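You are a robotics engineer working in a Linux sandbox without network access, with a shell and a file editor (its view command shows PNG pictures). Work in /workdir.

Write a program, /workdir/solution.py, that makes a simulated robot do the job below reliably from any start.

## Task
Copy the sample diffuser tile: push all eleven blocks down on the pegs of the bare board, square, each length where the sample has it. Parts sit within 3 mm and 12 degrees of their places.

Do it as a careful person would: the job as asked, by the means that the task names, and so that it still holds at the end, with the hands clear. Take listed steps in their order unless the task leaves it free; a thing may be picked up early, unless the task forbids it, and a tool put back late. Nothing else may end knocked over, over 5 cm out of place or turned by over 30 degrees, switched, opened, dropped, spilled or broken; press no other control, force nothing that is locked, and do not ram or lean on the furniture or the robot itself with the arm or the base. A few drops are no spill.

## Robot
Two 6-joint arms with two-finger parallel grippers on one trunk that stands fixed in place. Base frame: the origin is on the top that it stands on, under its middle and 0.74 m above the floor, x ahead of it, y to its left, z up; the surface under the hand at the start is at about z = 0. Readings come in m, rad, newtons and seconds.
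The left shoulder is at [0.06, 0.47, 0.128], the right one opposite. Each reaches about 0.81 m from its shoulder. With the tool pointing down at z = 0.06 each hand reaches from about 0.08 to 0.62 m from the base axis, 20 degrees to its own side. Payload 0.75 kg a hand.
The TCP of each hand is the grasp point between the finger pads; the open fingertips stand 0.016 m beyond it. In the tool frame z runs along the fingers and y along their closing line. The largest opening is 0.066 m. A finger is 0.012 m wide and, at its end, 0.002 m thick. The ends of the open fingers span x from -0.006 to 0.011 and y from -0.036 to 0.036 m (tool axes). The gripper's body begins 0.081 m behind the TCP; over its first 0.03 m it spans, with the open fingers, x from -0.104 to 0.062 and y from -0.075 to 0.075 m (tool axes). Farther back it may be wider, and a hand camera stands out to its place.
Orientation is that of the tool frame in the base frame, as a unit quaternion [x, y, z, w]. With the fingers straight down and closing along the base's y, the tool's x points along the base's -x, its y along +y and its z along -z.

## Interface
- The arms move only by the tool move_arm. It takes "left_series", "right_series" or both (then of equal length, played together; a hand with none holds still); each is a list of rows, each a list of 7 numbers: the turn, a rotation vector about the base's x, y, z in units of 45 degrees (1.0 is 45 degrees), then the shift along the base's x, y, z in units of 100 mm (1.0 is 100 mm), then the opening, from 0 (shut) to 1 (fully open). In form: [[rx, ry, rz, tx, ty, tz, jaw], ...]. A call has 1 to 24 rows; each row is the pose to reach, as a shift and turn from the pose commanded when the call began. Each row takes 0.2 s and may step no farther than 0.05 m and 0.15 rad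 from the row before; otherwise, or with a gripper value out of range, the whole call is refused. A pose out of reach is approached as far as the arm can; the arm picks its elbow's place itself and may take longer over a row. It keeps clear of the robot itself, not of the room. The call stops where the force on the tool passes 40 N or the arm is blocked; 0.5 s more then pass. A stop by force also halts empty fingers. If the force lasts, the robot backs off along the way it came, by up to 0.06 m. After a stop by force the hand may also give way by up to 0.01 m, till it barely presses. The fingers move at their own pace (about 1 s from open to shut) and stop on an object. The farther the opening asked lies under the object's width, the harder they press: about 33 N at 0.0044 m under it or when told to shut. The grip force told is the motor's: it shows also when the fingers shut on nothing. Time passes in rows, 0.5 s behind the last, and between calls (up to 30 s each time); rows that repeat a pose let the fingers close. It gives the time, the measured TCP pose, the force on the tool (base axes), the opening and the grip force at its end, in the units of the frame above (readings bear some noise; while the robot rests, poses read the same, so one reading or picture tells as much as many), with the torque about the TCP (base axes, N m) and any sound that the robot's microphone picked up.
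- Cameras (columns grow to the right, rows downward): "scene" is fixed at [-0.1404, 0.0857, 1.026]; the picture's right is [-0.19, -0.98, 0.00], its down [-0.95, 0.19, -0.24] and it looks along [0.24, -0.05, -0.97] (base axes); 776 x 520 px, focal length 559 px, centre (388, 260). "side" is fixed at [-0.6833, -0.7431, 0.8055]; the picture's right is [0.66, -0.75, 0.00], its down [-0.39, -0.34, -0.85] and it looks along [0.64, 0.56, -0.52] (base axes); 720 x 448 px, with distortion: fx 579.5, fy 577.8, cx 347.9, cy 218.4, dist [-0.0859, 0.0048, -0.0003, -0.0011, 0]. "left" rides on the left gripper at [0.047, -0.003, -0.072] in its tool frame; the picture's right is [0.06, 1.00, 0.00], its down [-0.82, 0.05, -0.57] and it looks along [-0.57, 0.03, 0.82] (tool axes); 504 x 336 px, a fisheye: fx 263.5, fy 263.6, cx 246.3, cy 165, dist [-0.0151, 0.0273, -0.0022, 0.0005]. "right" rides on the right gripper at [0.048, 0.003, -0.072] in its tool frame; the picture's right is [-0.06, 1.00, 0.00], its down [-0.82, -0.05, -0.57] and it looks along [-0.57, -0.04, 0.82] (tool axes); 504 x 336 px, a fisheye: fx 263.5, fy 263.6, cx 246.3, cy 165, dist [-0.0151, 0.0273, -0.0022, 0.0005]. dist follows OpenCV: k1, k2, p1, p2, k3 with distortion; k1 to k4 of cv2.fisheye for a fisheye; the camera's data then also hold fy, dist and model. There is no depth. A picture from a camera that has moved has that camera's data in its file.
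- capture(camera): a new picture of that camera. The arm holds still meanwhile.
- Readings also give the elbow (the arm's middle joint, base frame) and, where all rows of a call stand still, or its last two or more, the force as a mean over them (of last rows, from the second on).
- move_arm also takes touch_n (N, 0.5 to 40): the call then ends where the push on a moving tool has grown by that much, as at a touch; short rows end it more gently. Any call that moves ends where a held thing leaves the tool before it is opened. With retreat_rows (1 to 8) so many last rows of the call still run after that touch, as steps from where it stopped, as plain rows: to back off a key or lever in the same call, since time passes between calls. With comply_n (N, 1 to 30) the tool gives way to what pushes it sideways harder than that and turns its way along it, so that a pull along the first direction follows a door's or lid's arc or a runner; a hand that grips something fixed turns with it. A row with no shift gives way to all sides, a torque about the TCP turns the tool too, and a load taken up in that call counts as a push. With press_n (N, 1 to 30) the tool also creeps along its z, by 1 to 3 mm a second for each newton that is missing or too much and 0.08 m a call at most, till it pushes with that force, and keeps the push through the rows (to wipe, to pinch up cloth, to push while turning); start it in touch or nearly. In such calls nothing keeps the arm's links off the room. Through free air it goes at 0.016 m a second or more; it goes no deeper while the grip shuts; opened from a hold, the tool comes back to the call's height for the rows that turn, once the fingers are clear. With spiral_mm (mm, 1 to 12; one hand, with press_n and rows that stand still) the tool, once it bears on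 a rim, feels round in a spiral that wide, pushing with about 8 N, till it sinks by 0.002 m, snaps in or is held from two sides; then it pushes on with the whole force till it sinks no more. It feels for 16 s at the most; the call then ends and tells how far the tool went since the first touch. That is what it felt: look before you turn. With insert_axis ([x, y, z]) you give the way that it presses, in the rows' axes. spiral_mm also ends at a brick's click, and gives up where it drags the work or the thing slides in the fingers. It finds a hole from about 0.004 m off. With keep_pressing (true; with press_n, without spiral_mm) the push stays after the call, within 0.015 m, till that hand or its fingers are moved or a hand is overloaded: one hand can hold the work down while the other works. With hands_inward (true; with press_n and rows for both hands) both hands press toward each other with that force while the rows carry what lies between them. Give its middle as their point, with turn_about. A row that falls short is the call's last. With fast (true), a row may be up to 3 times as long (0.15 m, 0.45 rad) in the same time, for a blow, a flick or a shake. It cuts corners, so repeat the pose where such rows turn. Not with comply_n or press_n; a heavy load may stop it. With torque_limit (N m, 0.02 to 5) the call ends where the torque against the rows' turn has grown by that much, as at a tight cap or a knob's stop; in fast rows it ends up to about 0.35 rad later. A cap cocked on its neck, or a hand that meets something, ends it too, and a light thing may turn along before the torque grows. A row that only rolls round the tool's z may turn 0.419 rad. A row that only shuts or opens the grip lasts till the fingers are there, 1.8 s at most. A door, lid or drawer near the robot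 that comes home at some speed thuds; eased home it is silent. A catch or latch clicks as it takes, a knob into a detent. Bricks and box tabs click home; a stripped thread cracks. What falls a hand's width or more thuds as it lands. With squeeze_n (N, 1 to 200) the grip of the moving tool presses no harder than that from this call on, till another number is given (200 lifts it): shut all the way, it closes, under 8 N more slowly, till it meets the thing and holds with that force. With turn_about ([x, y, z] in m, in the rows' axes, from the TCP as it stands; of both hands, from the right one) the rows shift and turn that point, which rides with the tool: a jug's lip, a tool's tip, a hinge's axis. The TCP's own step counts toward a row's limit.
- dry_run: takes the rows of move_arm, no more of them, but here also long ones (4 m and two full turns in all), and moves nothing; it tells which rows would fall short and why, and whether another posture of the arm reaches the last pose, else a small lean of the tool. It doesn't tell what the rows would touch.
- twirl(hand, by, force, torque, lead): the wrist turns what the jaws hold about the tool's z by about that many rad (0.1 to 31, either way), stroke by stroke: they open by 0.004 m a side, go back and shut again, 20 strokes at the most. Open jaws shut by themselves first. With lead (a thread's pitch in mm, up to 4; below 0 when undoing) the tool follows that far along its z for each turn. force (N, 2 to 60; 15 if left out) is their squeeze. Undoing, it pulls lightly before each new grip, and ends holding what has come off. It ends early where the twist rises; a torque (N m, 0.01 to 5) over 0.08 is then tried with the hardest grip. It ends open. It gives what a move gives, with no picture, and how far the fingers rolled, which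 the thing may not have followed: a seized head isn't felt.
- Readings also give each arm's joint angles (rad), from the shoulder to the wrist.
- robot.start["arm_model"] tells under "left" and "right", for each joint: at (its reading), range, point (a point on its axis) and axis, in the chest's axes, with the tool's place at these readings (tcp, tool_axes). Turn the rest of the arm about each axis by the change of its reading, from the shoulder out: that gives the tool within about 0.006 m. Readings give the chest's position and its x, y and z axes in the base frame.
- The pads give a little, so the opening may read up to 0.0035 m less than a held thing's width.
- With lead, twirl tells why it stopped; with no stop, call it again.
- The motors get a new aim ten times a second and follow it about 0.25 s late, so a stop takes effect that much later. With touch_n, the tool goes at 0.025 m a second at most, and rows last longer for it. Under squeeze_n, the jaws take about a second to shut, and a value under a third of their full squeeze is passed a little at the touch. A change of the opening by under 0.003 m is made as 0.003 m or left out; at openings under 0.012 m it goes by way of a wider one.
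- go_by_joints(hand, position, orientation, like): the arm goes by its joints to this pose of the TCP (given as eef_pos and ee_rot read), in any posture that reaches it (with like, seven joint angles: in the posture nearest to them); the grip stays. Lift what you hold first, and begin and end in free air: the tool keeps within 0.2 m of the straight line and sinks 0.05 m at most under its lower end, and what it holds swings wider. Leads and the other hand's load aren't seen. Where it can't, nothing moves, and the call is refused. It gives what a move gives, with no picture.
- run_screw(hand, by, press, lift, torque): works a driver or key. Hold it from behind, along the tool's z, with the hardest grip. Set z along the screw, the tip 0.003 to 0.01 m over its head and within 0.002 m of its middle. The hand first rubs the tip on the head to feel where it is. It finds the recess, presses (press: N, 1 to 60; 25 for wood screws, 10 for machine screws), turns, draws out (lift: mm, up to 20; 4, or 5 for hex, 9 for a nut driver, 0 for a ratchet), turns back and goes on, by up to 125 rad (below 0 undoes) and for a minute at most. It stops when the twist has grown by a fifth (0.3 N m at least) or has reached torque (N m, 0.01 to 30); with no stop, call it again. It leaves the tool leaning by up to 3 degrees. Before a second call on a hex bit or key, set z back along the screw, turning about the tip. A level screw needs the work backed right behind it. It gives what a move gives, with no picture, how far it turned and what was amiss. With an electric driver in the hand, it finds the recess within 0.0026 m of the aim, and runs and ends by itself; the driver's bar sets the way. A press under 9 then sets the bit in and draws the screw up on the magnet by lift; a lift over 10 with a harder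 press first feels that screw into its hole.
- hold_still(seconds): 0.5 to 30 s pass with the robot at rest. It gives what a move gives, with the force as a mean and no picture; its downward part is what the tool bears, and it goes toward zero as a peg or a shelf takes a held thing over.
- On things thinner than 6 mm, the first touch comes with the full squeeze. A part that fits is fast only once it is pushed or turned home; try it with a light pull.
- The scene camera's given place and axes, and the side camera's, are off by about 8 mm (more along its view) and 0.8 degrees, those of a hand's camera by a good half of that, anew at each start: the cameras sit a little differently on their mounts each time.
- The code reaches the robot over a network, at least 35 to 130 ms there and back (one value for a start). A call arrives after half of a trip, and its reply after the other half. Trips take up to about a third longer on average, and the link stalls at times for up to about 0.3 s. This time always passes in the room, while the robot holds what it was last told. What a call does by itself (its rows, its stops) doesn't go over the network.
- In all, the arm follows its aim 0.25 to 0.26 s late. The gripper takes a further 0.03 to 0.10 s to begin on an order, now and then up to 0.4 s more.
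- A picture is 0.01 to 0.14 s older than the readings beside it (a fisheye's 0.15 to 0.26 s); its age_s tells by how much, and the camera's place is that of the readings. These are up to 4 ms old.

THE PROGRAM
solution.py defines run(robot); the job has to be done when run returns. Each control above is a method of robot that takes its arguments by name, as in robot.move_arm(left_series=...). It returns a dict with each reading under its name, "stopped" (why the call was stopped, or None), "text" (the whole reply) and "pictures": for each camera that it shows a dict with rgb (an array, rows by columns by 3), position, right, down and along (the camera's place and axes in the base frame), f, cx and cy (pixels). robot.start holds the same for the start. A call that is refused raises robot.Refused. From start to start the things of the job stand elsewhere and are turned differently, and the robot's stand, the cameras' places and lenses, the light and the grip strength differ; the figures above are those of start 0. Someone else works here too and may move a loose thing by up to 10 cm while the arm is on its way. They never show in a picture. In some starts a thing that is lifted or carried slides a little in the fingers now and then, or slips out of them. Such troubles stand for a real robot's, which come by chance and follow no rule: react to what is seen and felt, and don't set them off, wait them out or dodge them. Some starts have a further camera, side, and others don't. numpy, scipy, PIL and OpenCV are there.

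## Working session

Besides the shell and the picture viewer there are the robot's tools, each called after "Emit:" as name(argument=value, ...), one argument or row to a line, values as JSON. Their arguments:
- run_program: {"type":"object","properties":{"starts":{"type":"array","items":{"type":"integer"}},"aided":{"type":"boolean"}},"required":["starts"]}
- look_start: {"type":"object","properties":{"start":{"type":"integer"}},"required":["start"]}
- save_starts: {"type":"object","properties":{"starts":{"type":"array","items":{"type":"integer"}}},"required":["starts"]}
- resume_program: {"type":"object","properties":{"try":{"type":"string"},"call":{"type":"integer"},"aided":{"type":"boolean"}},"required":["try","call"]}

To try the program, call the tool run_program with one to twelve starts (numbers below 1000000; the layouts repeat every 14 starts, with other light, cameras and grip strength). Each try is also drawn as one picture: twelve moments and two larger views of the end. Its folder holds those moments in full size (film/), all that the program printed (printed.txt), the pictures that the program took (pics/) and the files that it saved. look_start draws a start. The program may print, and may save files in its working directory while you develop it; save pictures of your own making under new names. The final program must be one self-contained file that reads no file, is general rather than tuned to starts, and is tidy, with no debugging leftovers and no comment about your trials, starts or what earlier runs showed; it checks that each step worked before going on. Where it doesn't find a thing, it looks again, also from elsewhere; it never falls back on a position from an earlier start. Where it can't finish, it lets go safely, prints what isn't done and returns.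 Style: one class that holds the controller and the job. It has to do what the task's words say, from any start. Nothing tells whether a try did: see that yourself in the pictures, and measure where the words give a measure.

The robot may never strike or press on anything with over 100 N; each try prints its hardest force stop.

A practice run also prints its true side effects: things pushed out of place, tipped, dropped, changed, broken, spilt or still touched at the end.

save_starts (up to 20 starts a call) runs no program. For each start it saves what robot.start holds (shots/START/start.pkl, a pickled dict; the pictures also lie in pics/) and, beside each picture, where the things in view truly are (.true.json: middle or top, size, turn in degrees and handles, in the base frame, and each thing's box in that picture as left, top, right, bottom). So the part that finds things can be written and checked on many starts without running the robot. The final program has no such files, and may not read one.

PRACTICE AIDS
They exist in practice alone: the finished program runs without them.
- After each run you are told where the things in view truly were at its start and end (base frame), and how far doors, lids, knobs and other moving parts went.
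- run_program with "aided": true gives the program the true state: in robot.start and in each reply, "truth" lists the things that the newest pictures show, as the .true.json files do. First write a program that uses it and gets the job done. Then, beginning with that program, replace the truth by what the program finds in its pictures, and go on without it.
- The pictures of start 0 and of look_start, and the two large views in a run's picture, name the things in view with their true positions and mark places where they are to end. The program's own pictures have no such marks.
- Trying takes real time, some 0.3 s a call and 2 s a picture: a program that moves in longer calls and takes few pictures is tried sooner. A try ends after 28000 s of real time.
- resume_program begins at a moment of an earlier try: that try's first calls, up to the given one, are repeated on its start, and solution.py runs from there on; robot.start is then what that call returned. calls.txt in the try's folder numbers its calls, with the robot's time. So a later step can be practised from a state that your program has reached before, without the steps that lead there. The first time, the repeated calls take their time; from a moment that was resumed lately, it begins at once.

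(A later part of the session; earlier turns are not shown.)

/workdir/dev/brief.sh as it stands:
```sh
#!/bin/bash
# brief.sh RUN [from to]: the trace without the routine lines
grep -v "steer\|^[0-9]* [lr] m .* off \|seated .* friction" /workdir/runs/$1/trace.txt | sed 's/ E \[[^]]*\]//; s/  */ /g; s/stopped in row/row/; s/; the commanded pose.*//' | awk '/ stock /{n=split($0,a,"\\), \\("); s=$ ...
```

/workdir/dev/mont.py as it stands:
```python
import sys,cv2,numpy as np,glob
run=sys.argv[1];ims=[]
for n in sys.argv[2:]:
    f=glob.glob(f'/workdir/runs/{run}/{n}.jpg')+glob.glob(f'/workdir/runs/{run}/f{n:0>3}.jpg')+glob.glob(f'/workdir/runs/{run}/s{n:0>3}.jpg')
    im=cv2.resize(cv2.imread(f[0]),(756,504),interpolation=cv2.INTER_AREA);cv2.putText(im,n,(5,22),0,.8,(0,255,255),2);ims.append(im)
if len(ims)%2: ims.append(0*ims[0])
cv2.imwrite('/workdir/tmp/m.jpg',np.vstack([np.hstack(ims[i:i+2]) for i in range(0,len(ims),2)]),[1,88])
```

Emit:
run_program(
  starts=[0,1,2,3,4,5,6,7,8,9],
  aided=true,
)

```text
start 0: the program ran to its end; ended at 533 s after 426 calls; force stops 0; side effects: none; picture: runs/031_start0/film.png
truly, at the start (base frame, m): pegged diffuser board middle [0.162, -0.006, 0.015], turned -65.0 degrees; medium diffuser block middle [0.02, 0.186, 0.028], turned -102.0 degrees; short diffuser block middle [0.089, -0.236, 0.015], turned -75.0 degrees; long diffuser block middle [0.25, -0.155, 0.04], turned -76.0 degrees; short diffuser block middle [0.128, 0.216, 0.015], turned -99.0 degrees; short diffuser block middle [0.175, -0.326, 0.015], turned -75.0 degrees; extra long diffuser block middle [0.026, 0.094, 0.053], turned -103.0 degrees; long diffuser block middle [0.211, 0.199, 0.04], turned -89.0 degrees; long diffuser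 block middle [0.003, -0.237, 0.04], turned -72.0 degrees; short diffuser block middle [0.238, 0.269, 0.015], turned -118.0 degrees; extra long diffuser block middle [0.111, -0.159, 0.053], turned -73.0 degrees; medium diffuser block middle [0.206, -0.226, 0.028], turned -109.0 degrees; sample diffuser tile middle [0.391, -0.04, 0.062], turned -83.0 degrees; sample sign middle [0.441, -0.312, 0.107], turned -100.0 degrees; offcuts carton middle [0.5, 0.408, 0.06], turned -86.0 degrees
truly, at the end (base frame, m): pegged diffuser board middle [0.164, -0.007, 0.015], turned -66.0 degrees; medium diffuser block middle [0.221, -0.044, 0.046], turned -66.0 degrees; short diffuser block middle [0.141, 0.046, 0.033], turned -156.0 degrees; long diffuser block middle [0.137, -0.04, 0.058], turned 113.0 degrees; short diffuser block middle [0.152, -0.075, 0.033], turned -66.0 degrees; short diffuser block middle [0.122, -0.004, 0.033], turned -66.0 degrees; extra long diffuser block middle [0.207, -0.009, 0.071], turned -156.0 degrees; long diffuser block middle [0.176, 0.061, 0.058], turned -66.0 degrees; long diffuser block middle [0.187, -0.059, 0.058], turned -156.0 degrees; short diffuser block middle [0.192, 0.026, 0.033], turned -67.0 degrees; extra long diffuser block middle [0.156, 0.01, 0.071], turned -66.0 degrees; medium diffuser block middle [0.107, 0.031, 0.046], turned -156.0 degrees; sample sign middle [0.441, -0.312, 0.107], turned -100.0 degrees; offcuts carton middle [0.5, 0.408, 0.06], turned -86.0 degrees
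Trouble: the orange block is not as it was
Trouble: the teal block is not as it was

start 1: the program ran to its end; ended at 372 s after 359 calls; force stops 0; side effects: none; picture: runs/031_start1/film.png
truly, at the start (base frame, m): pegged diffuser board middle [0.159, -0.03, 0.015], turned -79.0 degrees; medium diffuser block middle [-0.033, 0.087, 0.028], turned -63.0 degrees; short diffuser block middle [0.164, -0.324, 0.015], turned -87.0 degrees; long diffuser block middle [0.177, -0.219, 0.04], turned -110.0 degrees; short diffuser block middle [0.044, 0.186, 0.015], turned -78.0 degrees; short diffuser block middle [0.236, -0.308, 0.015], turned -94.0 degrees; extra long diffuser block middle [0.143, 0.123, 0.053], turned -77.0 degrees; long diffuser block middle [0.163, 0.215, 0.04], turned -113.0 degrees; long diffuser block middle [0.025, -0.155, 0.04], turned -63.0 degrees; short diffuser block middle [0.295, 0.224, 0.015], turned -78.0 degrees; extra long diffuser block middle [0.337, -0.122, 0.053], turned -61.0 degrees; medium diffuser block middle [0.085, -0.231, 0.028], turned -122.0 degrees; sample diffuser tile middle [0.402, 0.076, 0.062], turned -82.0 degrees; sample sign middle [0.395, -0.314, 0.107], turned -57.0 degrees; offcuts carton middle [0.5, 0.408, 0.06], turned -86.0 degrees
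truly, at the end (base frame, m): pegged diffuser board middle [0.158, -0.029, 0.015], turned -79.0 degrees; medium diffuser block middle [0.11, 0.02, 0.046], turned -79.0 degrees; short diffuser block middle [0.118, -0.017, 0.033], turned -78.0 degrees; long diffuser block middle [0.124, -0.055, 0.058], turned -169.0 degrees; short diffuser block middle [0.147, 0.027, 0.033], turned 101.0 degrees; short diffuser block middle [0.132, -0.092, 0.033], turned 101.0 degrees; extra long diffuser block middle [0.155, -0.01, 0.071], turned -79.0 degrees; long diffuser block middle [0.185, 0.035, 0.058], turned -79.0 degrees; long diffuser block middle [0.169, -0.085, 0.058], turned -79.0 degrees; short diffuser block middle [0.192, -0.002, 0.033], turned -79.0 degrees; extra long diffuser block middle [0.199, -0.04, 0.071], turned -168.0 degrees; medium diffuser block middle [0.207, -0.077, 0.046], turned -78.0 degrees; sample sign middle [0.395, -0.314, 0.107], turned -57.0 degrees; offcuts carton middle [0.5, 0.408, 0.06], turned -86.0 degrees

start 2: the program ran to its end; ended at 518 s after 429 calls; force stops 0; side effects: none; picture: runs/031_start2/film.png
truly, at the start (base frame, m): pegged diffuser board middle [0.158, 0.051, 0.015], turned -74.0 degrees; medium diffuser block middle [0.027, 0.12, 0.028], turned -117.0 degrees; short diffuser block middle [0.078, -0.257, 0.015], turned -95.0 degrees; long diffuser block middle [0.123, -0.137, 0.04], turned -109.0 degrees; short diffuser block middle [0.113, 0.313, 0.015], turned -129.0 degrees; short diffuser block middle [0.145, -0.23, 0.015], turned -96.0 degrees; extra long diffuser block middle [0.127, 0.243, 0.053], turned -65.0 degrees; long diffuser block middle [0.239, 0.234, 0.04],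 turned -72.0 degrees; long diffuser block middle [-0.021, -0.17, 0.04], turned -73.0 degrees; short diffuser block middle [0.313, 0.28, 0.015], turned -72.0 degrees; extra long diffuser block middle [0.191, -0.133, 0.053], turned -81.0 degrees; medium diffuser block middle [0.163, -0.301, 0.028], turned -83.0 degrees; sample sign middle [0.49, -0.141, 0.107], turned -103.0 degrees; sample diffuser tile middle [0.377, 0.121, 0.062], turned -101.0 degrees; offcuts carton middle [0.5, 0.458, 0.06], turned -86.0 degrees
truly, at the end (base frame, m): pegged diffuser board middle [0.16, 0.049, 0.015], turned -74.0 degrees; medium diffuser block middle [0.108, 0.093, 0.046], turned -74.0 degrees; short diffuser block middle [0.118, 0.057, 0.033], turned -73.0 degrees; long diffuser block middle [0.128, 0.019, 0.058], turned -74.0 degrees; short diffuser block middle [0.191, 0.077, 0.033], turned 16.0 degrees; short diffuser block middle [0.139, -0.016, 0.033], turned 16.0 degrees; extra long diffuser block middle [0.154, 0.067, 0.071], turned 106.0 degrees; long diffuser block middle [0.181, 0.114, 0.058], turned -74.0 degrees; long diffuser block middle [0.175, -0.006, 0.058], turned -164.0 degrees; short diffuser block middle [0.144, 0.103, 0.033], turned 16.0 degrees; extra long diffuser block middle [0.201, 0.041, 0.071], turned -74.0 degrees; medium diffuser block middle [0.212, 0.004, 0.046], turned 16.0 degrees; offcuts carton middle [0.5, 0.458, 0.06], turned -86.0 degrees; sample diffuser tile middle [0.377, 0.121, 0.062], turned -101.0 degrees
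Trouble: the left arm was stopped on its way
Trouble: the block slipped out of the hand
Trouble: the brown block is the wrong way round

start 3: the program ran to its end; ended at 417 s after 385 calls; force stops 0; side effects: none; picture: runs/031_start3/film.png
truly, at the start (base frame, m): pegged diffuser board middle [0.159, -0.049, 0.015], turned -114.0 degrees; medium diffuser block middle [0.002, 0.092, 0.028], turned -124.0 degrees; short diffuser block middle [0.136, -0.329, 0.015], turned -110.0 degrees; long diffuser block middle [0.002, -0.117, 0.04], turned -64.0 degrees; short diffuser block middle [0.098, 0.246, 0.015], turned -97.0 degrees; short diffuser block middle [0.204, -0.375, 0.015], turned -86.0 degrees; extra long diffuser block middle [0.095, 0.153, 0.053], turned -97.0 degrees; long diffuser block middle [0.174, 0.111, 0.04], turned -97.0 degrees; long diffuser block middle [0.03, -0.213, 0.04], turned -83.0 degrees; short diffuser block middle [0.219, 0.215, 0.015], turned -96.0 degrees; extra long diffuser block middle [0.233, -0.266, 0.053], turned -91.0 degrees; medium diffuser block middle [0.2, -0.209, 0.028], turned -76.0 degrees; sample diffuser tile middle [0.4, 0.008, 0.062], turned -126.0 degrees; offcuts carton middle [0.5, 0.408, 0.06], turned -86.0 degrees; sample sign middle [0.393, -0.321, 0.107], turned -109.0 degrees
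truly, at the end (base frame, m): pegged diffuser board middle [0.169, -0.044, 0.015], turned -117.0 degrees; medium diffuser block middle [0.162, 0.024, 0.046], turned 63.0 degrees; short diffuser block middle [0.11, -0.078, 0.033], turned 153.0 degrees; long diffuser block middle [0.144, -0.095, 0.058], turned -27.0 degrees; short diffuser block middle [0.212, -0.044, 0.033], turned -117.0 degrees; short diffuser block middle [0.144, -0.01, 0.033], turned -117.0 degrees; extra long diffuser block middle [0.178, -0.027, 0.071], turned -117.0 degrees; long diffuser block middle [0.127, -0.043, 0.058], turned -27.0 degrees; long diffuser block middle [0.229, -0.01, 0.058], turned -117.0 degrees; short diffuser block middle [0.195, 0.007, 0.033], turned -117.0 degrees; extra long diffuser block middle [0.195, -0.078, 0.071], turned -117.0 degrees; medium diffuser block middle [0.178, -0.112, 0.046], turned -117.0 degrees; sample sign middle [0.393, -0.321, 0.107], turned -109.0 degrees; offcuts carton middle [0.5, 0.408, 0.06], turned -86.0 degrees
Trouble: the block has shifted in the fingers

start 4: the program ran to its end; ended at 832 s after 643 calls; force stops 0; side effects: none; picture: runs/031_start4/film.png
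truly, at the start (base frame, m): pegged diffuser board middle [0.165, -0.069, 0.015], turned -96.0 degrees; medium diffuser block middle [0.099, 0.099, 0.028], turned -103.0 degrees; short diffuser block middle [-0.003, -0.314, 0.015], turned -80.0 degrees; long diffuser block middle [0.188, -0.25, 0.04], turned -100.0 degrees; short diffuser block middle [0.0, 0.172, 0.015], turned -124.0 degrees; short diffuser block middle [0.24, -0.316, 0.015], turned -65.0 degrees; extra long diffuser block middle [0.106, 0.202, 0.053], turned -62.0 degrees; long diffuser block middle [0.228, 0.131, 0.04], turned -77.0 degrees; long diffuser block middle [0.017, -0.223, 0.04], turned -70.0 degrees; short diffuser block middle [0.202, 0.214, 0.015], turned -102.0 degrees; extra long diffuser block middle [0.291, -0.199, 0.053], turned -109.0 degrees; medium diffuser block middle [0.121, -0.292, 0.028], turned -58.0 degrees; sample diffuser tile middle [0.362, 0.056, 0.062], turned -81.0 degrees; sample sign middle [0.49, -0.238, 0.107], turned -61.0 degrees; offcuts carton middle [0.5, 0.408, 0.06], turned -86.0 degrees
truly, at the end (base frame, m): pegged diffuser board middle [0.17, -0.081, 0.015], turned -96.0 degrees; medium diffuser block middle [0.139, -0.02, 0.046], turned -101.0 degrees; short diffuser block middle [0.126, -0.134, 0.033], turned -97.0 degrees; long diffuser block middle [0.214, -0.028, 0.058], turned -96.0 degrees; short diffuser block middle [0.211, -0.066, 0.033], turned 179.0 degrees; short diffuser block middle [0.135, -0.058, 0.033], turned 83.0 degrees; extra long diffuser block middle [0.172, -0.062, 0.071], turned -96.0 degrees; long diffuser block middle [0.164, -0.138, 0.058], turned 174.0 degrees; long diffuser block middle [0.13, -0.096,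 0.058], turned -99.0 degrees; short diffuser block middle [0.177, -0.024, 0.033], turned -96.0 degrees; extra long diffuser block middle [0.206, -0.104, 0.071], turned -6.0 degrees; medium diffuser block middle [0.202, -0.142, 0.046], turned 171.0 degrees; offcuts carton middle [0.5, 0.408, 0.06], turned -86.0 degrees; sample sign middle [0.49, -0.238, 0.107], turned -61.0 degrees
Trouble: dropped on purpose
Trouble: the block slipped out of the hand
Trouble: the beige block is the wrong way round
Trouble: the block slipped out of the hand
Trouble: dropped on purpose
Trouble: dropped on purpose
Trouble: the teal block is not as it was
Trouble: the block slipped out of the hand
Trouble: dropped on purpose

start 5: the program ran to its end; ended at 917 s after 695 calls; force stops 0; side effects: none; picture: runs/031_start5/film.png
truly, at the start (base frame, m): pegged diffuser board middle [0.153, -0.06, 0.015], turned -97.0 degrees; medium diffuser block middle [-0.034, 0.119, 0.028], turned -67.0 degrees; short diffuser block middle [0.127, -0.304, 0.015], turned -67.0 degrees; long diffuser block middle [0.117, -0.229, 0.04], turned -103.0 degrees; short diffuser block middle [0.162, 0.234, 0.015], turned -83.0 degrees; short diffuser block middle [0.227, -0.275, 0.015], turned -109.0 degrees; extra long diffuser block middle [0.141, 0.131, 0.053], turned -100.0 degrees; long diffuser block middle [0.252, 0.178, 0.04], turned -43.0 degrees; long diffuser block middle [0.0, -0.146, 0.04], turned -118.0 degrees; short diffuser block middle [0.114, 0.317, 0.015], turned -120.0 degrees; extra long diffuser block middle [0.273, -0.193, 0.053], turned -127.0 degrees; medium diffuser block middle [0.187, -0.214, 0.028], turned -100.0 degrees; sample diffuser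 tile middle [0.428, 0.094, 0.062], turned -56.0 degrees; offcuts carton middle [0.5, 0.408, 0.06], turned -86.0 degrees; sample sign middle [0.456, -0.253, 0.107], turned -79.0 degrees
truly, at the end (base frame, m): pegged diffuser board middle [0.155, -0.061, 0.015], turned -95.0 degrees; medium diffuser block middle [0.122, -0.001, 0.046], turned -95.0 degrees; short diffuser block middle [0.194, -0.046, 0.033], turned -95.0 degrees; long diffuser block middle [0.115, -0.077, 0.058], turned -95.0 degrees; short diffuser block middle [0.16, -0.005, 0.033], turned -4.0 degrees; short diffuser block middle [0.112, -0.115, 0.033], turned 175.0 degrees; extra long diffuser block middle [0.157, -0.043, 0.071], turned 85.0 degrees; long diffuser block middle [0.197, -0.007, 0.058], turned -95.0 degrees; long diffuser block middle [0.149, -0.118, 0.058], turned 175.0 degrees; short diffuser block middle [0.118, -0.039, 0.033], turned -97.0 degrees; extra long diffuser block middle [0.191, -0.083, 0.071], turned -95.0 degrees; medium diffuser block middle [0.188, -0.121, 0.046], turned -5.0 degrees; offcuts carton middle [0.5, 0.408, 0.06], turned -86.0 degrees; sample sign middle [0.462, -0.249, 0.107], turned -76.0 degrees
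Trouble: the beige block is not as it was
Trouble: dropped on purpose
Trouble: the beige block is the wrong way round
Trouble: dropped on purpose
Trouble: the beige block is not as it was
Trouble: the beige block is the wrong way round
Trouble: dropped on purpose
Trouble: the orange block is not as it was
Trouble: dropped on purpose
Trouble: the teal block is the wrong way round
Trouble: dropped on purpose
Trouble: the brown block is the wrong way round

start 6: the program ran to its end; ended at 426 s after 218 calls; force stops 0; side effects: none; picture: runs/031_start6/film.png
truly, at the start (base frame, m): pegged diffuser board middle [0.156, -0.073, 0.015], turned -75.0 degrees; medium diffuser block middle [0.004, 0.15, 0.028], turned -88.0 degrees; short diffuser block middle [0.047, -0.264, 0.015], turned -69.0 degrees; long diffuser block middle [0.137, -0.25, 0.04], turned -99.0 degrees; short diffuser block middle [0.095, 0.308, 0.015], turned -84.0 degrees; short diffuser block middle [0.187, -0.325, 0.015], turned -125.0 degrees; extra long diffuser block middle [0.032, 0.095, 0.053], turned -82.0 degrees; long diffuser block middle [0.123, 0.204, 0.04], turned -48.0 degrees; long diffuser block middle [-0.019, -0.224, 0.04], turned -72.0 degrees; short diffuser block middle [0.183, 0.273, 0.015], turned -46.0 degrees; extra long diffuser block middle [0.312, -0.171, 0.053], turned -92.0 degrees; medium diffuser block middle [0.222, -0.239, 0.028], turned -65.0 degrees; sample diffuser tile middle [0.407, 0.076, 0.062], turned -54.0 degrees; sample sign middle [0.402, -0.324, 0.107], turned -88.0 degrees; offcuts carton middle [0.5, 0.408, 0.06], turned -86.0 degrees
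truly, at the end (base frame, m): pegged diffuser board middle [0.157, -0.076, 0.015], turned -76.0 degrees; medium diffuser block middle [0.207, -0.122, 0.046], turned -76.0 degrees; short diffuser block middle [0.134, -0.141, 0.033], turned -169.0 degrees; long diffuser block middle [0.136, -0.267, 0.04], turned -73.0 degrees; short diffuser block middle [0.142, -0.021, 0.033], turned 15.0 degrees; short diffuser block middle [0.115, -0.067, 0.033], turned -76.0 degrees; extra long diffuser block middle [0.032, 0.095, 0.053], turned -82.0 degrees; long diffuser block middle [0.123, 0.204, 0.04], turned -48.0 degrees; long diffuser block middle [-0.019, -0.224, 0.04], turned -72.0 degrees; short diffuser block middle [0.189, -0.048, 0.033], turned -77.0 degrees; extra long diffuser block middle [0.312, -0.171, 0.053], turned -92.0 degrees; medium diffuser block middle [0.291, -0.226, 0.018], turned 108.0 degrees; sample sign middle [0.402, -0.324, 0.107], turned -88.0 degrees; offcuts carton middle [0.5, 0.408, 0.06], turned -86.0 degrees
Trouble: dropped on purpose
Trouble: the beige block is not as it was
Trouble: dropped on purpose
Trouble: no orange block can be brought to its place
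Trouble: no orange block can be brought to its place
Trouble: no orange block can be brought to its place
Trouble: no orange block can be brought to its place
Trouble: no orange block can be brought to its place
Trouble: no orange block can be brought to its place
Trouble: no orange block can be brought to its place
Trouble: no orange block can be brought to its place
Not done: 1 orange still to be seated.
Not done: 3 teal still to be seated.
Not done: 2 brown still to be seated.

start 7: the program ran to its end; ended at 1021 s after 789 calls; force stops 0; side effects: none; picture: runs/031_start7/film.png
truly, at the start (base frame, m): pegged diffuser board middle [0.175, -0.04, 0.015], turned -102.0 degrees; medium diffuser block middle [0.009, 0.102, 0.028], turned -98.0 degrees; short diffuser block middle [-0.026, -0.327, 0.015], turned -134.0 degrees; long diffuser block middle [0.172, -0.209, 0.04], turned -89.0 degrees; short diffuser block middle [0.124, 0.311, 0.015], turned -70.0 degrees; short diffuser block middle [0.31, -0.287, 0.015], turned -74.0 degrees; extra long diffuser block middle [0.15, 0.118, 0.053], turned -127.0 degrees; long diffuser block middle [0.108, 0.188, 0.04], turned -107.0 degrees; long diffuser block middle [0.034, -0.196, 0.04], turned -93.0 degrees; short diffuser block middle [0.305, 0.222, 0.015], turned -74.0 degrees; extra long diffuser block middle [0.241, -0.26, 0.053], turned -59.0 degrees; medium diffuser block middle [0.12, -0.266, 0.028], turned -83.0 degrees; sample diffuser tile middle [0.417, 0.072, 0.062], turned -58.0 degrees; sample sign middle [0.453, -0.326, 0.107], turned -99.0 degrees; offcuts carton middle [0.5, 0.408, 0.06], turned -86.0 degrees
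truly, at the end (base frame, m): pegged diffuser board middle [0.175, -0.036, 0.015], turned -102.0 degrees; medium diffuser block middle [0.149, 0.028, 0.046], turned -102.0 degrees; short diffuser block middle [0.126, -0.084, 0.033], turned 78.0 degrees; long diffuser block middle [0.223, 0.012, 0.058], turned -102.0 degrees; short diffuser block middle [0.215, -0.025, 0.033], turned -12.0 degrees; short diffuser block middle [0.187, 0.02, 0.033], turned 78.0 degrees; extra long diffuser block middle [0.179, -0.018, 0.071], turned 168.0 degrees; long diffuser block middle [0.133, -0.047, 0.058], turned -102.0 degrees; long diffuser block middle [0.163, -0.092, 0.058], turned 168.0 degrees; short diffuser block middle [0.142, -0.01, 0.033], turned -102.0 degrees; extra long diffuser block middle [0.208, -0.063, 0.071], turned 78.0 degrees; medium diffuser block middle [0.2, -0.1, 0.046], turned 78.0 degrees; sample sign middle [0.453, -0.326, 0.107], turned -99.0 degrees; offcuts carton middle [0.5, 0.408, 0.06], turned -86.0 degrees
Trouble: dropped on purpose
Trouble: the beige block is the wrong way round
Trouble: the block slipped out of the hand
Trouble: the beige block is not as it was
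Trouble: the beige block is not as it was
Trouble: the beige block is the wrong way round
Trouble: dropped on purpose
Trouble: the left arm was stopped on its way
Trouble: the orange block is the wrong way round
Trouble: the block slipped out of the hand
Trouble: dropped on purpose
Trouble: the teal block is the wrong way round
Trouble: dropped on purpose
Trouble: the teal block is the wrong way round
Trouble: dropped on purpose

start 8: the program ran to its end; ended at 559 s after 232 calls; force stops 0; side effects: none; picture: runs/031_start8/film.png
truly, at the start (base frame, m): pegged diffuser board middle [0.151, -0.057, 0.015], turned -81.0 degrees; medium diffuser block middle [0.014, 0.109, 0.028], turned -65.0 degrees; short diffuser block middle [0.007, -0.322, 0.015], turned -73.0 degrees; long diffuser block middle [0.029, -0.127, 0.04], turned -66.0 degrees; short diffuser block middle [0.134, 0.224, 0.015], turned -93.0 degrees; short diffuser block middle [0.185, -0.329, 0.015], turned -90.0 degrees; extra long diffuser block middle [0.117, 0.091, 0.053], turned -121.0 degrees; long diffuser block middle [0.272, 0.059, 0.04], turned -79.0 degrees; long diffuser block middle [0.095, -0.232, 0.04], turned -57.0 degrees; short diffuser block middle [0.197, 0.258, 0.015], turned -86.0 degrees; extra long diffuser block middle [0.189, -0.262, 0.053], turned -116.0 degrees; medium diffuser block middle [0.192, -0.197, 0.028], turned -83.0 degrees; sample diffuser tile middle [0.425, 0.0, 0.062], turned -68.0 degrees; sample sign middle [0.346, -0.262, 0.107], turned -92.0 degrees; offcuts carton middle [0.5, 0.408, 0.06], turned -86.0 degrees
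truly, at the end (base frame, m): pegged diffuser board middle [0.151, -0.055, 0.015], turned -81.0 degrees; medium diffuser block middle [0.014, 0.109, 0.028], turned -65.0 degrees; short diffuser block middle [0.088, -0.323, 0.018], turned -125.0 degrees; long diffuser block middle [0.029, -0.127, 0.04], turned -66.0 degrees; short diffuser block middle [0.186, -0.03, 0.033], turned -171.0 degrees; short diffuser block middle [0.122, -0.118, 0.033], turned -171.0 degrees; extra long diffuser block middle [0.115, 0.094, 0.053], turned -119.0 degrees; long diffuser block middle [0.272, 0.059, 0.04], turned -79.0 degrees; long diffuser block middle [0.095, -0.232, 0.04], turned -57.0 degrees; short diffuser block middle [0.142, 0.001, 0.033], turned -81.0 degrees; extra long diffuser block middle [0.189, -0.262, 0.053], turned -116.0 degrees; medium diffuser block middle [0.192, -0.197, 0.028], turned -83.0 degrees; sample sign middle [0.346, -0.262, 0.107], turned -92.0 degrees; offcuts carton middle [0.5, 0.408, 0.06], turned -86.0 degrees
Trouble: dropped on purpose
Trouble: the beige block is not as it was
Trouble: dropped on purpose
Trouble: the beige block is the wrong way round
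Trouble: no beige block can be brought to its place
Trouble: no beige block can be brought to its place
Trouble: no beige block can be brought to its place
Trouble: no beige block can be brought to its place
Trouble: no beige block can be brought to its place
Trouble: no beige block can be brought to its place
Trouble: no beige block can be brought to its place
Trouble: no beige block can be brought to its place
Not done: 1 beige still to be seated.
Not done: 2 orange still to be seated.
Not done: 3 teal still to be seated.
Not done: 2 brown still to be seated.

start 9: the program ran to its end; ended at 960 s after 794 calls; force stops 0; side effects: none; picture: runs/031_start9/film.png
truly, at the start (base frame, m): pegged diffuser board middle [0.174, -0.034, 0.015], turned -77.0 degrees; medium diffuser block middle [0.139, 0.161, 0.028], turned -95.0 degrees; short diffuser block middle [-0.012, -0.27, 0.015], turned -130.0 degrees; long diffuser block middle [0.186, -0.203, 0.04], turned -106.0 degrees; short diffuser block middle [0.093, 0.225, 0.015], turned -119.0 degrees; short diffuser block middle [0.204, -0.266, 0.015], turned -105.0 degrees; extra long diffuser block middle [0.007, 0.092, 0.053], turned -127.0 degrees; long diffuser block middle [0.251, 0.159, 0.04], turned -72.0 degrees; long diffuser block middle [-0.012, -0.16, 0.04], turned -46.0 degrees; short diffuser block middle [0.314, 0.247, 0.015], turned -96.0 degrees; extra long diffuser block middle [0.242, -0.2, 0.053], turned -90.0 degrees; medium diffuser block middle [0.103, -0.275, 0.028], turned -86.0 degrees; sample diffuser tile middle [0.386, 0.011, 0.062], turned -65.0 degrees; sample sign middle [0.484, -0.237, 0.107], turned -90.0 degrees; offcuts carton middle [0.5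, 0.408, 0.06], turned -86.0 degrees
truly, at the end (base frame, m): pegged diffuser board middle [0.173, -0.034, 0.015], turned -77.0 degrees; medium diffuser block middle [0.123, 0.014, 0.046], turned 8.0 degrees; short diffuser block middle [0.149, -0.097, 0.033], turned 103.0 degrees; long diffuser block middle [0.186, -0.089, 0.058], turned 102.0 degrees; short diffuser block middle [0.16, 0.022, 0.033], turned -171.0 degrees; short diffuser block middle [0.132, -0.023, 0.033], turned 103.0 degrees; extra long diffuser block middle [0.169, -0.015, 0.071], turned 103.0 degrees; long diffuser block middle [0.197, 0.031, 0.058], turned -168.0 degrees; long diffuser block middle [0.141, -0.061, 0.058], turned 13.0 degrees; short diffuser block middle [0.206, -0.007, 0.033], turned 13.0 degrees; extra long diffuser block middle [0.214, -0.044, 0.071], turned -77.0 degrees; medium diffuser block middle [0.223, -0.081, 0.046], turned -79.0 degrees; offcuts carton middle [0.5, 0.408, 0.06], turned -86.0 degrees; sample sign middle [0.484, -0.237, 0.107], turned -90.0 degrees
Trouble: dropped on purpose
Trouble: the beige block is the wrong way round
Trouble: dropped on purpose
Trouble: the orange block is not as it was
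Trouble: the way is out of reach of the left arm
Trouble: the orange block is the wrong way round
Trouble: dropped on purpose
Trouble: the teal block is the wrong way round
Trouble: dropped on purpose
Trouble: the block does not find its peg
Trouble: the block has shifted in the fingers
Trouble: dropped on purpose
```

```bash
cd /workdir && dev/brief.sh 031_start6 | tail -32 | head -20; echo; dev/brief.sh 031_start8 | grep -v "pick err" | tail -48 | head -36; cat dev/t51.py dev/t45.py
```

```text
== move right orange [ 226.54 -234.93] cell 3 cost 0.2 pitch 0 0.6s
177 r m 0.96/595 b0.97 pick err [ 0.53 4.79 65.82 -0.55 0.6 0.01] seen 1.00 hole 0.00 F [-0. -2. 0.] 0.1s
179 r m 0.95/486 b0.96 pick err [ 0.91 1.83 30.05 -0.02 0.25 0.42] seen 1.00 hole -0.02 F [-0. -0. -0.] 0.1s
181 r m 0.90/461 b0.83 pick err [ 0.09 0.42 0.34 0.47 -0.1 0.26] seen 1.00 hole -0.01 F [-1. 0. 0.] 0.1s
182 gripped 0.0347 32.7
drop at 15
Trouble: dropped on purpose
188 stock 7: 'or-', 295, -221, 18)]
== move left orange [ 5.71 154.06] cell 3 cost 1.8 pitch 12 0.3s
191 l m 0.85/603 b0.84 pick err [-3.29 2.34 66.54 0.2 0.27 0.07] seen 0.98 hole -0.01 F [2. 2. 0.] 0.3s
193 l m 0.85/495 b0.81 pick err [-0.82 0.34 29.53 0.27 -0.13 0.16] seen 0.99 hole -0.02 F [-0. 1. 2.] 0.1s
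195 l m 0.85/472 b0.50 pick err [ 0.04 0.28 -0.74 0.24 -0.13 0.25] seen 0.91 hole -0.00 F [ 0. -0. 1.] 0.2s
196 gripped 0.0347 33.3
208 l m 0.88/509 b0.94 F [-1. 6. -1.] 0.2s
Trouble: no orange block can be brought to its place
211 stock 6: 'or-', 296, -220, 18)]
Trouble: no orange block can be brought to its place
212 stock 6: 'or-', 295, -220, 18)]
Trouble: no orange block can be brought to its place
213 stock 6: 'or-', 295, -220, 18)]

126 gripped 0.035 32.8
128 l m 0.99/128 b0.50 held 1.00 foot [-17.05 0.31 9.12] low 37.1 F [-2. 2. -0.] 0.1s
130 l m 1.00/77 b0.00 held 1.00 foot [-17.05 0.31 9.12] low 6.2 F [ 0. -1. 1.] 0.1s
134 l m 0.99/359 b0.40 F [-1. -0. -2.] 0.1s
== move left beige [220.32 170.52] cell None cost 5.3 pitch 45 1.6s
 target [210. 180. 0.] axis [0. 0. 1.]
145 gripped 0.035 32.7
148 l m 0.89/222 b0.40 held 0.99 foot [11.49 0.45 21.37] low 21.8 F [-0. -0. 1.] 0.1s
150 l m 0.91/241 b0.37 held 0.96 foot [11.47 0.49 21.36] low 11.4 F [ 1. -1. 2.] 0.1s
154 l m 0.95/618 b0.91 F [ 0. 1. -1.] 0.1s
== move left beige [210.73 182.18] cell 4 cost 3.8 pitch 0 0.3s
165 gripped 0.035 33.2
183 l m 0.95/812 b0.93 F [-0. 0. -1.] 0.2s
186 dry_run ["right hand would fall short: row 9, 10, 11 (row 9: the arm would meet the robot's body; short by 0.015 m and 0.017 rad; another posture of the arm rea"]
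188 dry_run ["right hand would fall short: row 8 (row 8: the arm would meet the robot's body; short by 0.015 m and 0.017 rad; another posture of the arm reaches the"]
Trouble: no beige block can be brought to its place
190 stock 8: 'be-', 93, -327, 18)]
192 dry_run ["right hand would fall short: row 9, 10, 11 (row 9: the arm would meet the robot's body; short by 0.015 m and 0.0 rad; another posture of the arm reach"]
194 dry_run ["right hand would fall short: row 8 (row 8: the arm would meet the robot's body; short by 0.013 m and 0.017 rad; another posture of the arm reaches the"]
Trouble: no beige block can be brought to its place
196 stock 8: 'be-', 93, -327, 18)]
198 dry_run ["right hand would fall short: row 9, 10 (row 9: the arm would meet the robot's body; short by 0.049 m and 0.0 rad; another posture of the arm reaches t"]
200 dry_run ["right hand would fall short: row 8 (row 8: the arm would meet the robot's body; short by 0.015 m and 0.017 rad; another posture of the arm reaches the"]
Trouble: no beige block can be brought to its place
202 stock 8: 'be-', 93, -326, 18)]
204 dry_run ["right hand would fall short: row 9, 10 (row 9: the arm would meet the robot's body; short by 0.049 m and 0.0 rad; another posture of the arm reaches t"]
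206 dry_run ["right hand would fall short: row 8 (row 8: the arm would meet the robot's body; short by 0.013 m and 0.017 rad; another posture of the arm reaches the"]
Trouble: no beige block can be brought to its place
208 stock 8: 'be-', 93, -326, 18)]
210 dry_run ["right hand would fall short: row 9, 10 (row 9: the arm would meet the robot's body; short by 0.048 m and 0.0 rad; another posture of the arm reaches t"]
212 dry_run ["right hand would fall short: row 8 (row 8: the arm would meet the robot's body; short by 0.013 m and 0.017 rad; another posture of the arm reaches the"]
Trouble: no beige block can be brought to its place
214 stock 8: 'be-', 94, -326, 18)]
216 dry_run ["right hand would fall short: row 9, 10 (row 9: the arm would meet the robot's body; short by 0.048 m and 0.0 rad; another posture of the arm reaches t"]
218 dry_run ["right hand would fall short: row 8 (row 8: the arm would meet the robot's body; short by 0.013 m and 0.017 rad; another posture of the arm reaches the"]
Trouble: no beige block can be brought to its place
from replay import *
class Fk:
    Refused=Exception
    def dry_run(s,**k): return {'text':'every row is in reach'}
for run in sys.argv[1:]:
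    D=load(run)
    j=TileBuilder.__new__(TileBuilder); vars(j).update(unplain(D['end'])); j.robot=Fk()
    j.make_way=lambda arm=None:None
    for a in j.arms: a.tried=[]
    kind=next(filter(j.open_cells,LENGTH))
    builtins.print(run,[(b.kind,(middle(b)*1e3).round(),b.T[:3,2].round(1),b.inverted) for b in j.loose if b.kind==kind])
    for step in range(6):
        t=time.time()
        try: m=j.next_move()
        except RuntimeError as e: builtins.print(e,time.time()-t); break
        P=m.block.T@m.hold
        builtins.print('  ',m.arm.name,m.block.kind,(middle(m.block)*1e3).round(),'cell',m.cell,'cost %.1f'%m.cost,'lean %.0f'%np.degrees(np.arccos(-P[2,2])),'pad',(apply(m.hold,[PAD*UP])[0]*1e3).round(),'to',(m.target[:3,3]*1e3).round(),m.target[:3,2].round(1),'%.1fs'%(time.time()-t))
        settle(m.block,m.target); m.block.tumbled=False
        if m.cell is not None:
            j.loose.remove(m.block);j.seated[m.cell]=m.block;j.board.pegs.remove(m.cell)
            if not j.open_cells(kind): break
from replay import *
for run in sys.argv[1:]:
  D=load(run)
  j=TileBuilder.__new__(TileBuilder); vars(j).update(unplain(D['end']))
  kind=next(filter(j.open_cells,LENGTH))
  for b in j.loose:
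    if b.kind!=kind: continue
    builtins.print(run,kind,middle(b)*1e3,'axis',b.T[:3,2],'x',b.T[:3,0],'inv',b.inverted,'tumbled',b.tumbled,'unk',b.hole_unknown)
    for leans in (ASLANT,ALONG+STEEP if standing(b) else ACROSS):
      sets,c=holds_on(kind,leans,(0,.005,.01)); poses=(unrolled(b)@sets).reshape(-1,4,4); c=np.repeat(c,4); H=sets.reshape(-1,4,4)
      pts=apply(poses,gripper_points(OPENING)); cl=(pts[...,2]-relief(j.others(b),.002)(pts)); tight=cl.min(1); out=[]
      for arm in j.arms:
        q,ok=inverse(arm,poses); own=room(arm,poses,gripper_points(OPENING)); r=j.rate(arm,poses,j.others(b),.002,.07)
        for i in np.argsort(-np.where(ok,tight,-1))[:4]: builtins.print('%s p%.0f c%.0f t%d o%d lean%d q%.1f %.1f rate %.1f'%(arm.name[0],np.degrees(np.arctan2(-H[i,2,0],-H[i,2,2])),c[i],tight[i]*1e3,own[i]*1e3,np.degrees(np.arccos(-poses[i,2,2])),q[i,2],q[i,4],r[i]),gripper_points(OPENING)[cl[i].argmin()]*1e3)
```

```bash
cd /workdir && ls runs/031_start6/s*.jpg | tail -3; ls runs/031_start8/s*.jpg | tail -3; python3 dev/mont.py 031_start6 $(ls runs/031_start6/s*.jpg | tail -1 | xargs basename | cut -c1-4) && cp tmp/m.jpg tmp/m1.jpg; python3 dev/mont.py 031_start8 $(ls runs/031_start8/s*.jpg | tail -1 | xargs basename | cut -c1-4); python3 -c "
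import cv2,numpy as np
cv2.imwrite('tmp/m.jpg',np.hstack([cv2.imread('tmp/m1.jpg')[:,:756],cv2.imread('tmp/m.jpg')[:,:756]]))"
```

```text
runs/031_start6/s215.jpg
runs/031_start6/s216.jpg
runs/031_start6/s217.jpg
runs/031_start8/s214.jpg
runs/031_start8/s220.jpg
runs/031_start8/s226.jpg
```

View /workdir/tmp/m.jpg

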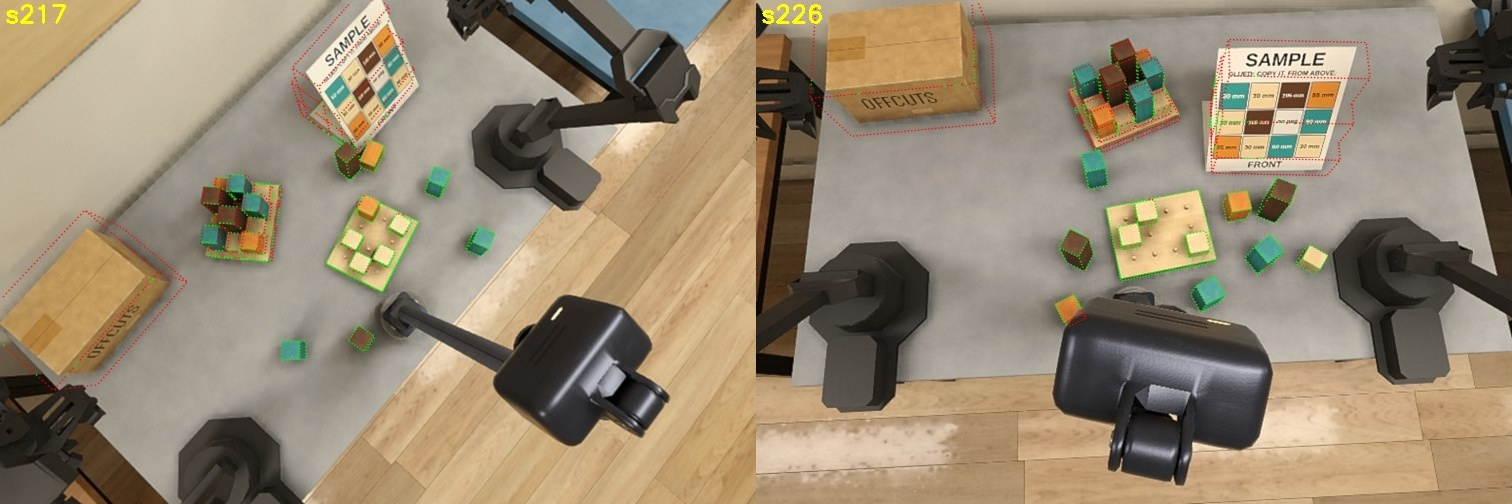

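```bash
cd /workdir/dev && python3 t45.py 031_start6 031_start8; python3 t51.py 031_start6 031_start8; dev/brief.sh 031_start8 2>/dev/null; ./brief.sh 031_start8 | grep -v "pick err" | sed -n 8,40p
```

```text
031_start6 orange [ 295.13 -220.49   18.  ] axis [ 0.3  -0.95  0.  ] x [ 0. -0. -1.] inv False tumbled False unk True
l p55 c0 t-107 o318 lean34 q0.5 2.0 rate inf [-104.   40.  -81.]
l p55 c0 t-57 o290 lean89 q0.5 2.2 rate inf [ 35. -75. -81.]
l p55 c0 t-330 o318 lean144 q0.5 2.6 rate inf [  13.33  -40.   -235.  ]
l p55 c0 t-269 o334 lean89 q0.5 2.2 rate inf [  35.   75. -111.]
r p75 c6 t-51 o155 lean14 q2.2 0.8 rate inf [-104.   40.  -81.]
r p75 c4 t-56 o155 lean14 q2.2 0.8 rate inf [-104.   40.  -81.]
r p-35 c6 t-57 o40 lean89 q2.6 1.7 rate inf [-35.  75. -81.]
r p-35 c4 t-57 o42 lean89 q2.6 1.7 rate inf [-35.  75. -81.]
l p60 c2 t-69 o301 lean29 q0.5 1.9 rate inf [-104.   40. -111.]
l p60 c2 t-57 o270 lean89 q0.5 2.2 rate inf [ 35. -75. -81.]
l p60 c2 t-314 o301 lean149 q0.0 2.8 rate inf [ -40.  -40. -235.]
l p60 c2 t-269 o322 lean89 q0.5 2.2 rate inf [  35.   75. -111.]
r p90 c4 t-28 o175 lean0 q2.1 0.9 rate inf [-12.2  38.9  -4. ]
r p-90 c4 t-28 o175 lean0 q2.1 0.9 rate inf [  9.8 -38.9  -4. ]
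r p90 c2 t-33 o175 lean0 q2.1 0.9 rate inf [-12.2  38.9  -4. ]
r p-90 c2 t-33 o175 lean0 q2.1 0.9 rate inf [  9.8 -38.9  -4. ]
031_start8 beige [  93.81 -326.34   18.  ] axis [ 0.82 -0.57 -0.  ] x [ 0.  0. -1.] inv False tumbled False unk True
l p55 c0 t10 o277 lean35 q0.5 1.9 rate inf [-5.  28.5 16. ]
l p55 c0 t-56 o295 lean90 q0.5 2.3 rate inf [ -35.  -75. -111.]
l p55 c0 t-205 o277 lean145 q0.1 2.2 rate inf [  40.  -40. -235.]
l p55 c0 t-162 o245 lean90 q0.0 1.5 rate inf [ -40.   40. -235.]
r p75 c6 t20 o-22 lean15 q2.8 0.9 rate inf [-5.  28.5 16. ]
r p65 c4 t19 o-22 lean25 q2.8 1.0 rate inf [-5.  28.5 16. ]
r p55 c4 t18 o-22 lean35 q2.8 1.1 rate inf [-5.  28.5 16. ]
r p-45 c7 t17 o-22 lean45 q2.7 1.2 rate inf [  5.  -28.5  16. ]
l p60 c2 t10 o271 lean30 q0.5 1.8 rate inf [-5.  28.5 16. ]
l p60 c2 t-56 o294 lean90 q0.5 2.3 rate inf [ -35.  -75. -111.]
l p60 c2 t-214 o271 lean150 q0.4 2.1 rate inf [  40.  -40. -235.]
l p60 c2 t-162 o238 lean90 q0.1 1.4 rate inf [ -40.   40. -235.]
r p90 c4 t22 o-20 lean0 q2.7 0.9 rate inf [-5.  28.5 16. ]
r p-90 c4 t22 o-20 lean0 q2.7 0.9 rate inf [  5.  -28.5  16. ]
r p-105 c5 t20 o-8 lean14 q2.7 1.0 rate inf [ -5.  -28.5  16. ]
r p75 c5 t20 o-22 lean15 q2.8 0.9 rate inf [-5.  28.5 16. ]
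031_start6 [('orange', array([ 295., -220.,   18.]), array([ 0.3, -1. ,  0. ]), False)]
no orange block can be brought to its place 17.0453884601593
031_start8 [('beige', array([  94., -326.,   18.]), array([ 0.8, -0.6, -0. ]), False)]
   right beige [  94. -326.   18.] cell None cost 14.1 lean 30 pad [ 0.  0. 16.] to [229. 169.  18.] [0.7 0.7 0. ] 13.0s
   left beige [240. 180.  18.] cell None cost 0.7 lean 35 pad [ 0.  0. 16.] to [240. 180.   0.] [-0.  0.  1.] 1.1s
   left beige [240. 180.  15.] cell 9 cost 4.8 lean 0 pad [ 0.  0. 16.] to [115. -44.  18.] [ 0. -0.  1.] 0.3s
23 gripped 0.035 32.9
35 l m 0.90/566 b0.86 F [ 0. 1. -1.] 0.1s
== move left beige [198.28 259.02] cell 4 cost 3.6 pitch 0 0.5s
43 gripped 0.0354 33.7
drop at 35
Trouble: dropped on purpose
48 stock 10: 'be', 178, 124, 15)]
== move left beige [177.55 123.71] cell 4 cost 4.5 pitch 12 0.5s
51 stock 10: 'be-', 175, 121, 18)]
Trouble: the beige block is not as it was
54 stock 10: 'be-', 175, 121, 18)]
== move right beige [ 189.7 -330.79] cell 11 cost 7.5 pitch 0 0.4s
62 gripped 0.0354 33.1
74 r m 0.95/693 b0.94 F [ 0. -0. -1.] 0.2s
== move right beige [ 9.44 -324.41] cell 9 cost 9.1 pitch 24 0.3s
82 gripped 0.0354 33.1
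drop at 10
85 move_arm ['heard: thud']
Trouble: dropped on purpose
87 stock 9: 'be-', 176, 120, 18 'be-', 93, -327, 18)]
== move left beige [169.07 106.38] cell None cost 0.8 pitch 55 1.1s
 target [180. 180. 0.] axis [-0. -0. 1.]
90 l m 0.94/590 b0.96 F [-1. 3. -2.] 0.1s
Trouble: the beige block is the wrong way round
93 stock 9: 'be-', 176, 120, 18 'be-', 93, -327, 18)]
== move left beige [182.2 133.42] cell None cost 2.4 pitch 120 3.3s
 target [195. 180. 18.] axis [-1. 0. 0.]
106 gripped 0.035 33.6
108 l m 0.92/172 b0.86 held 0.99 foot [-12.88 0.29 2.74] low 44.9 F [-1. 3. -1.] 0.1s
110 l m 0.99/99 b0.98 held 1.00 foot [-12.81 0.31 1.94] low 9.3 F [1. 0. 6.] 0.1s
114 l m 0.89/350 b0.78 F [-1. 0. -2.] 0.1s
117 dry_run ["right hand would fall short: row 8, 9, 10, 22, 23, 24 (row 8: the arm would meet the robot's body; short by 0.015 m and 0.017 rad; no clear posture re"]
== move left beige [198.86 177.8 ] cell None cost 1.1 pitch 90 38.5s
```

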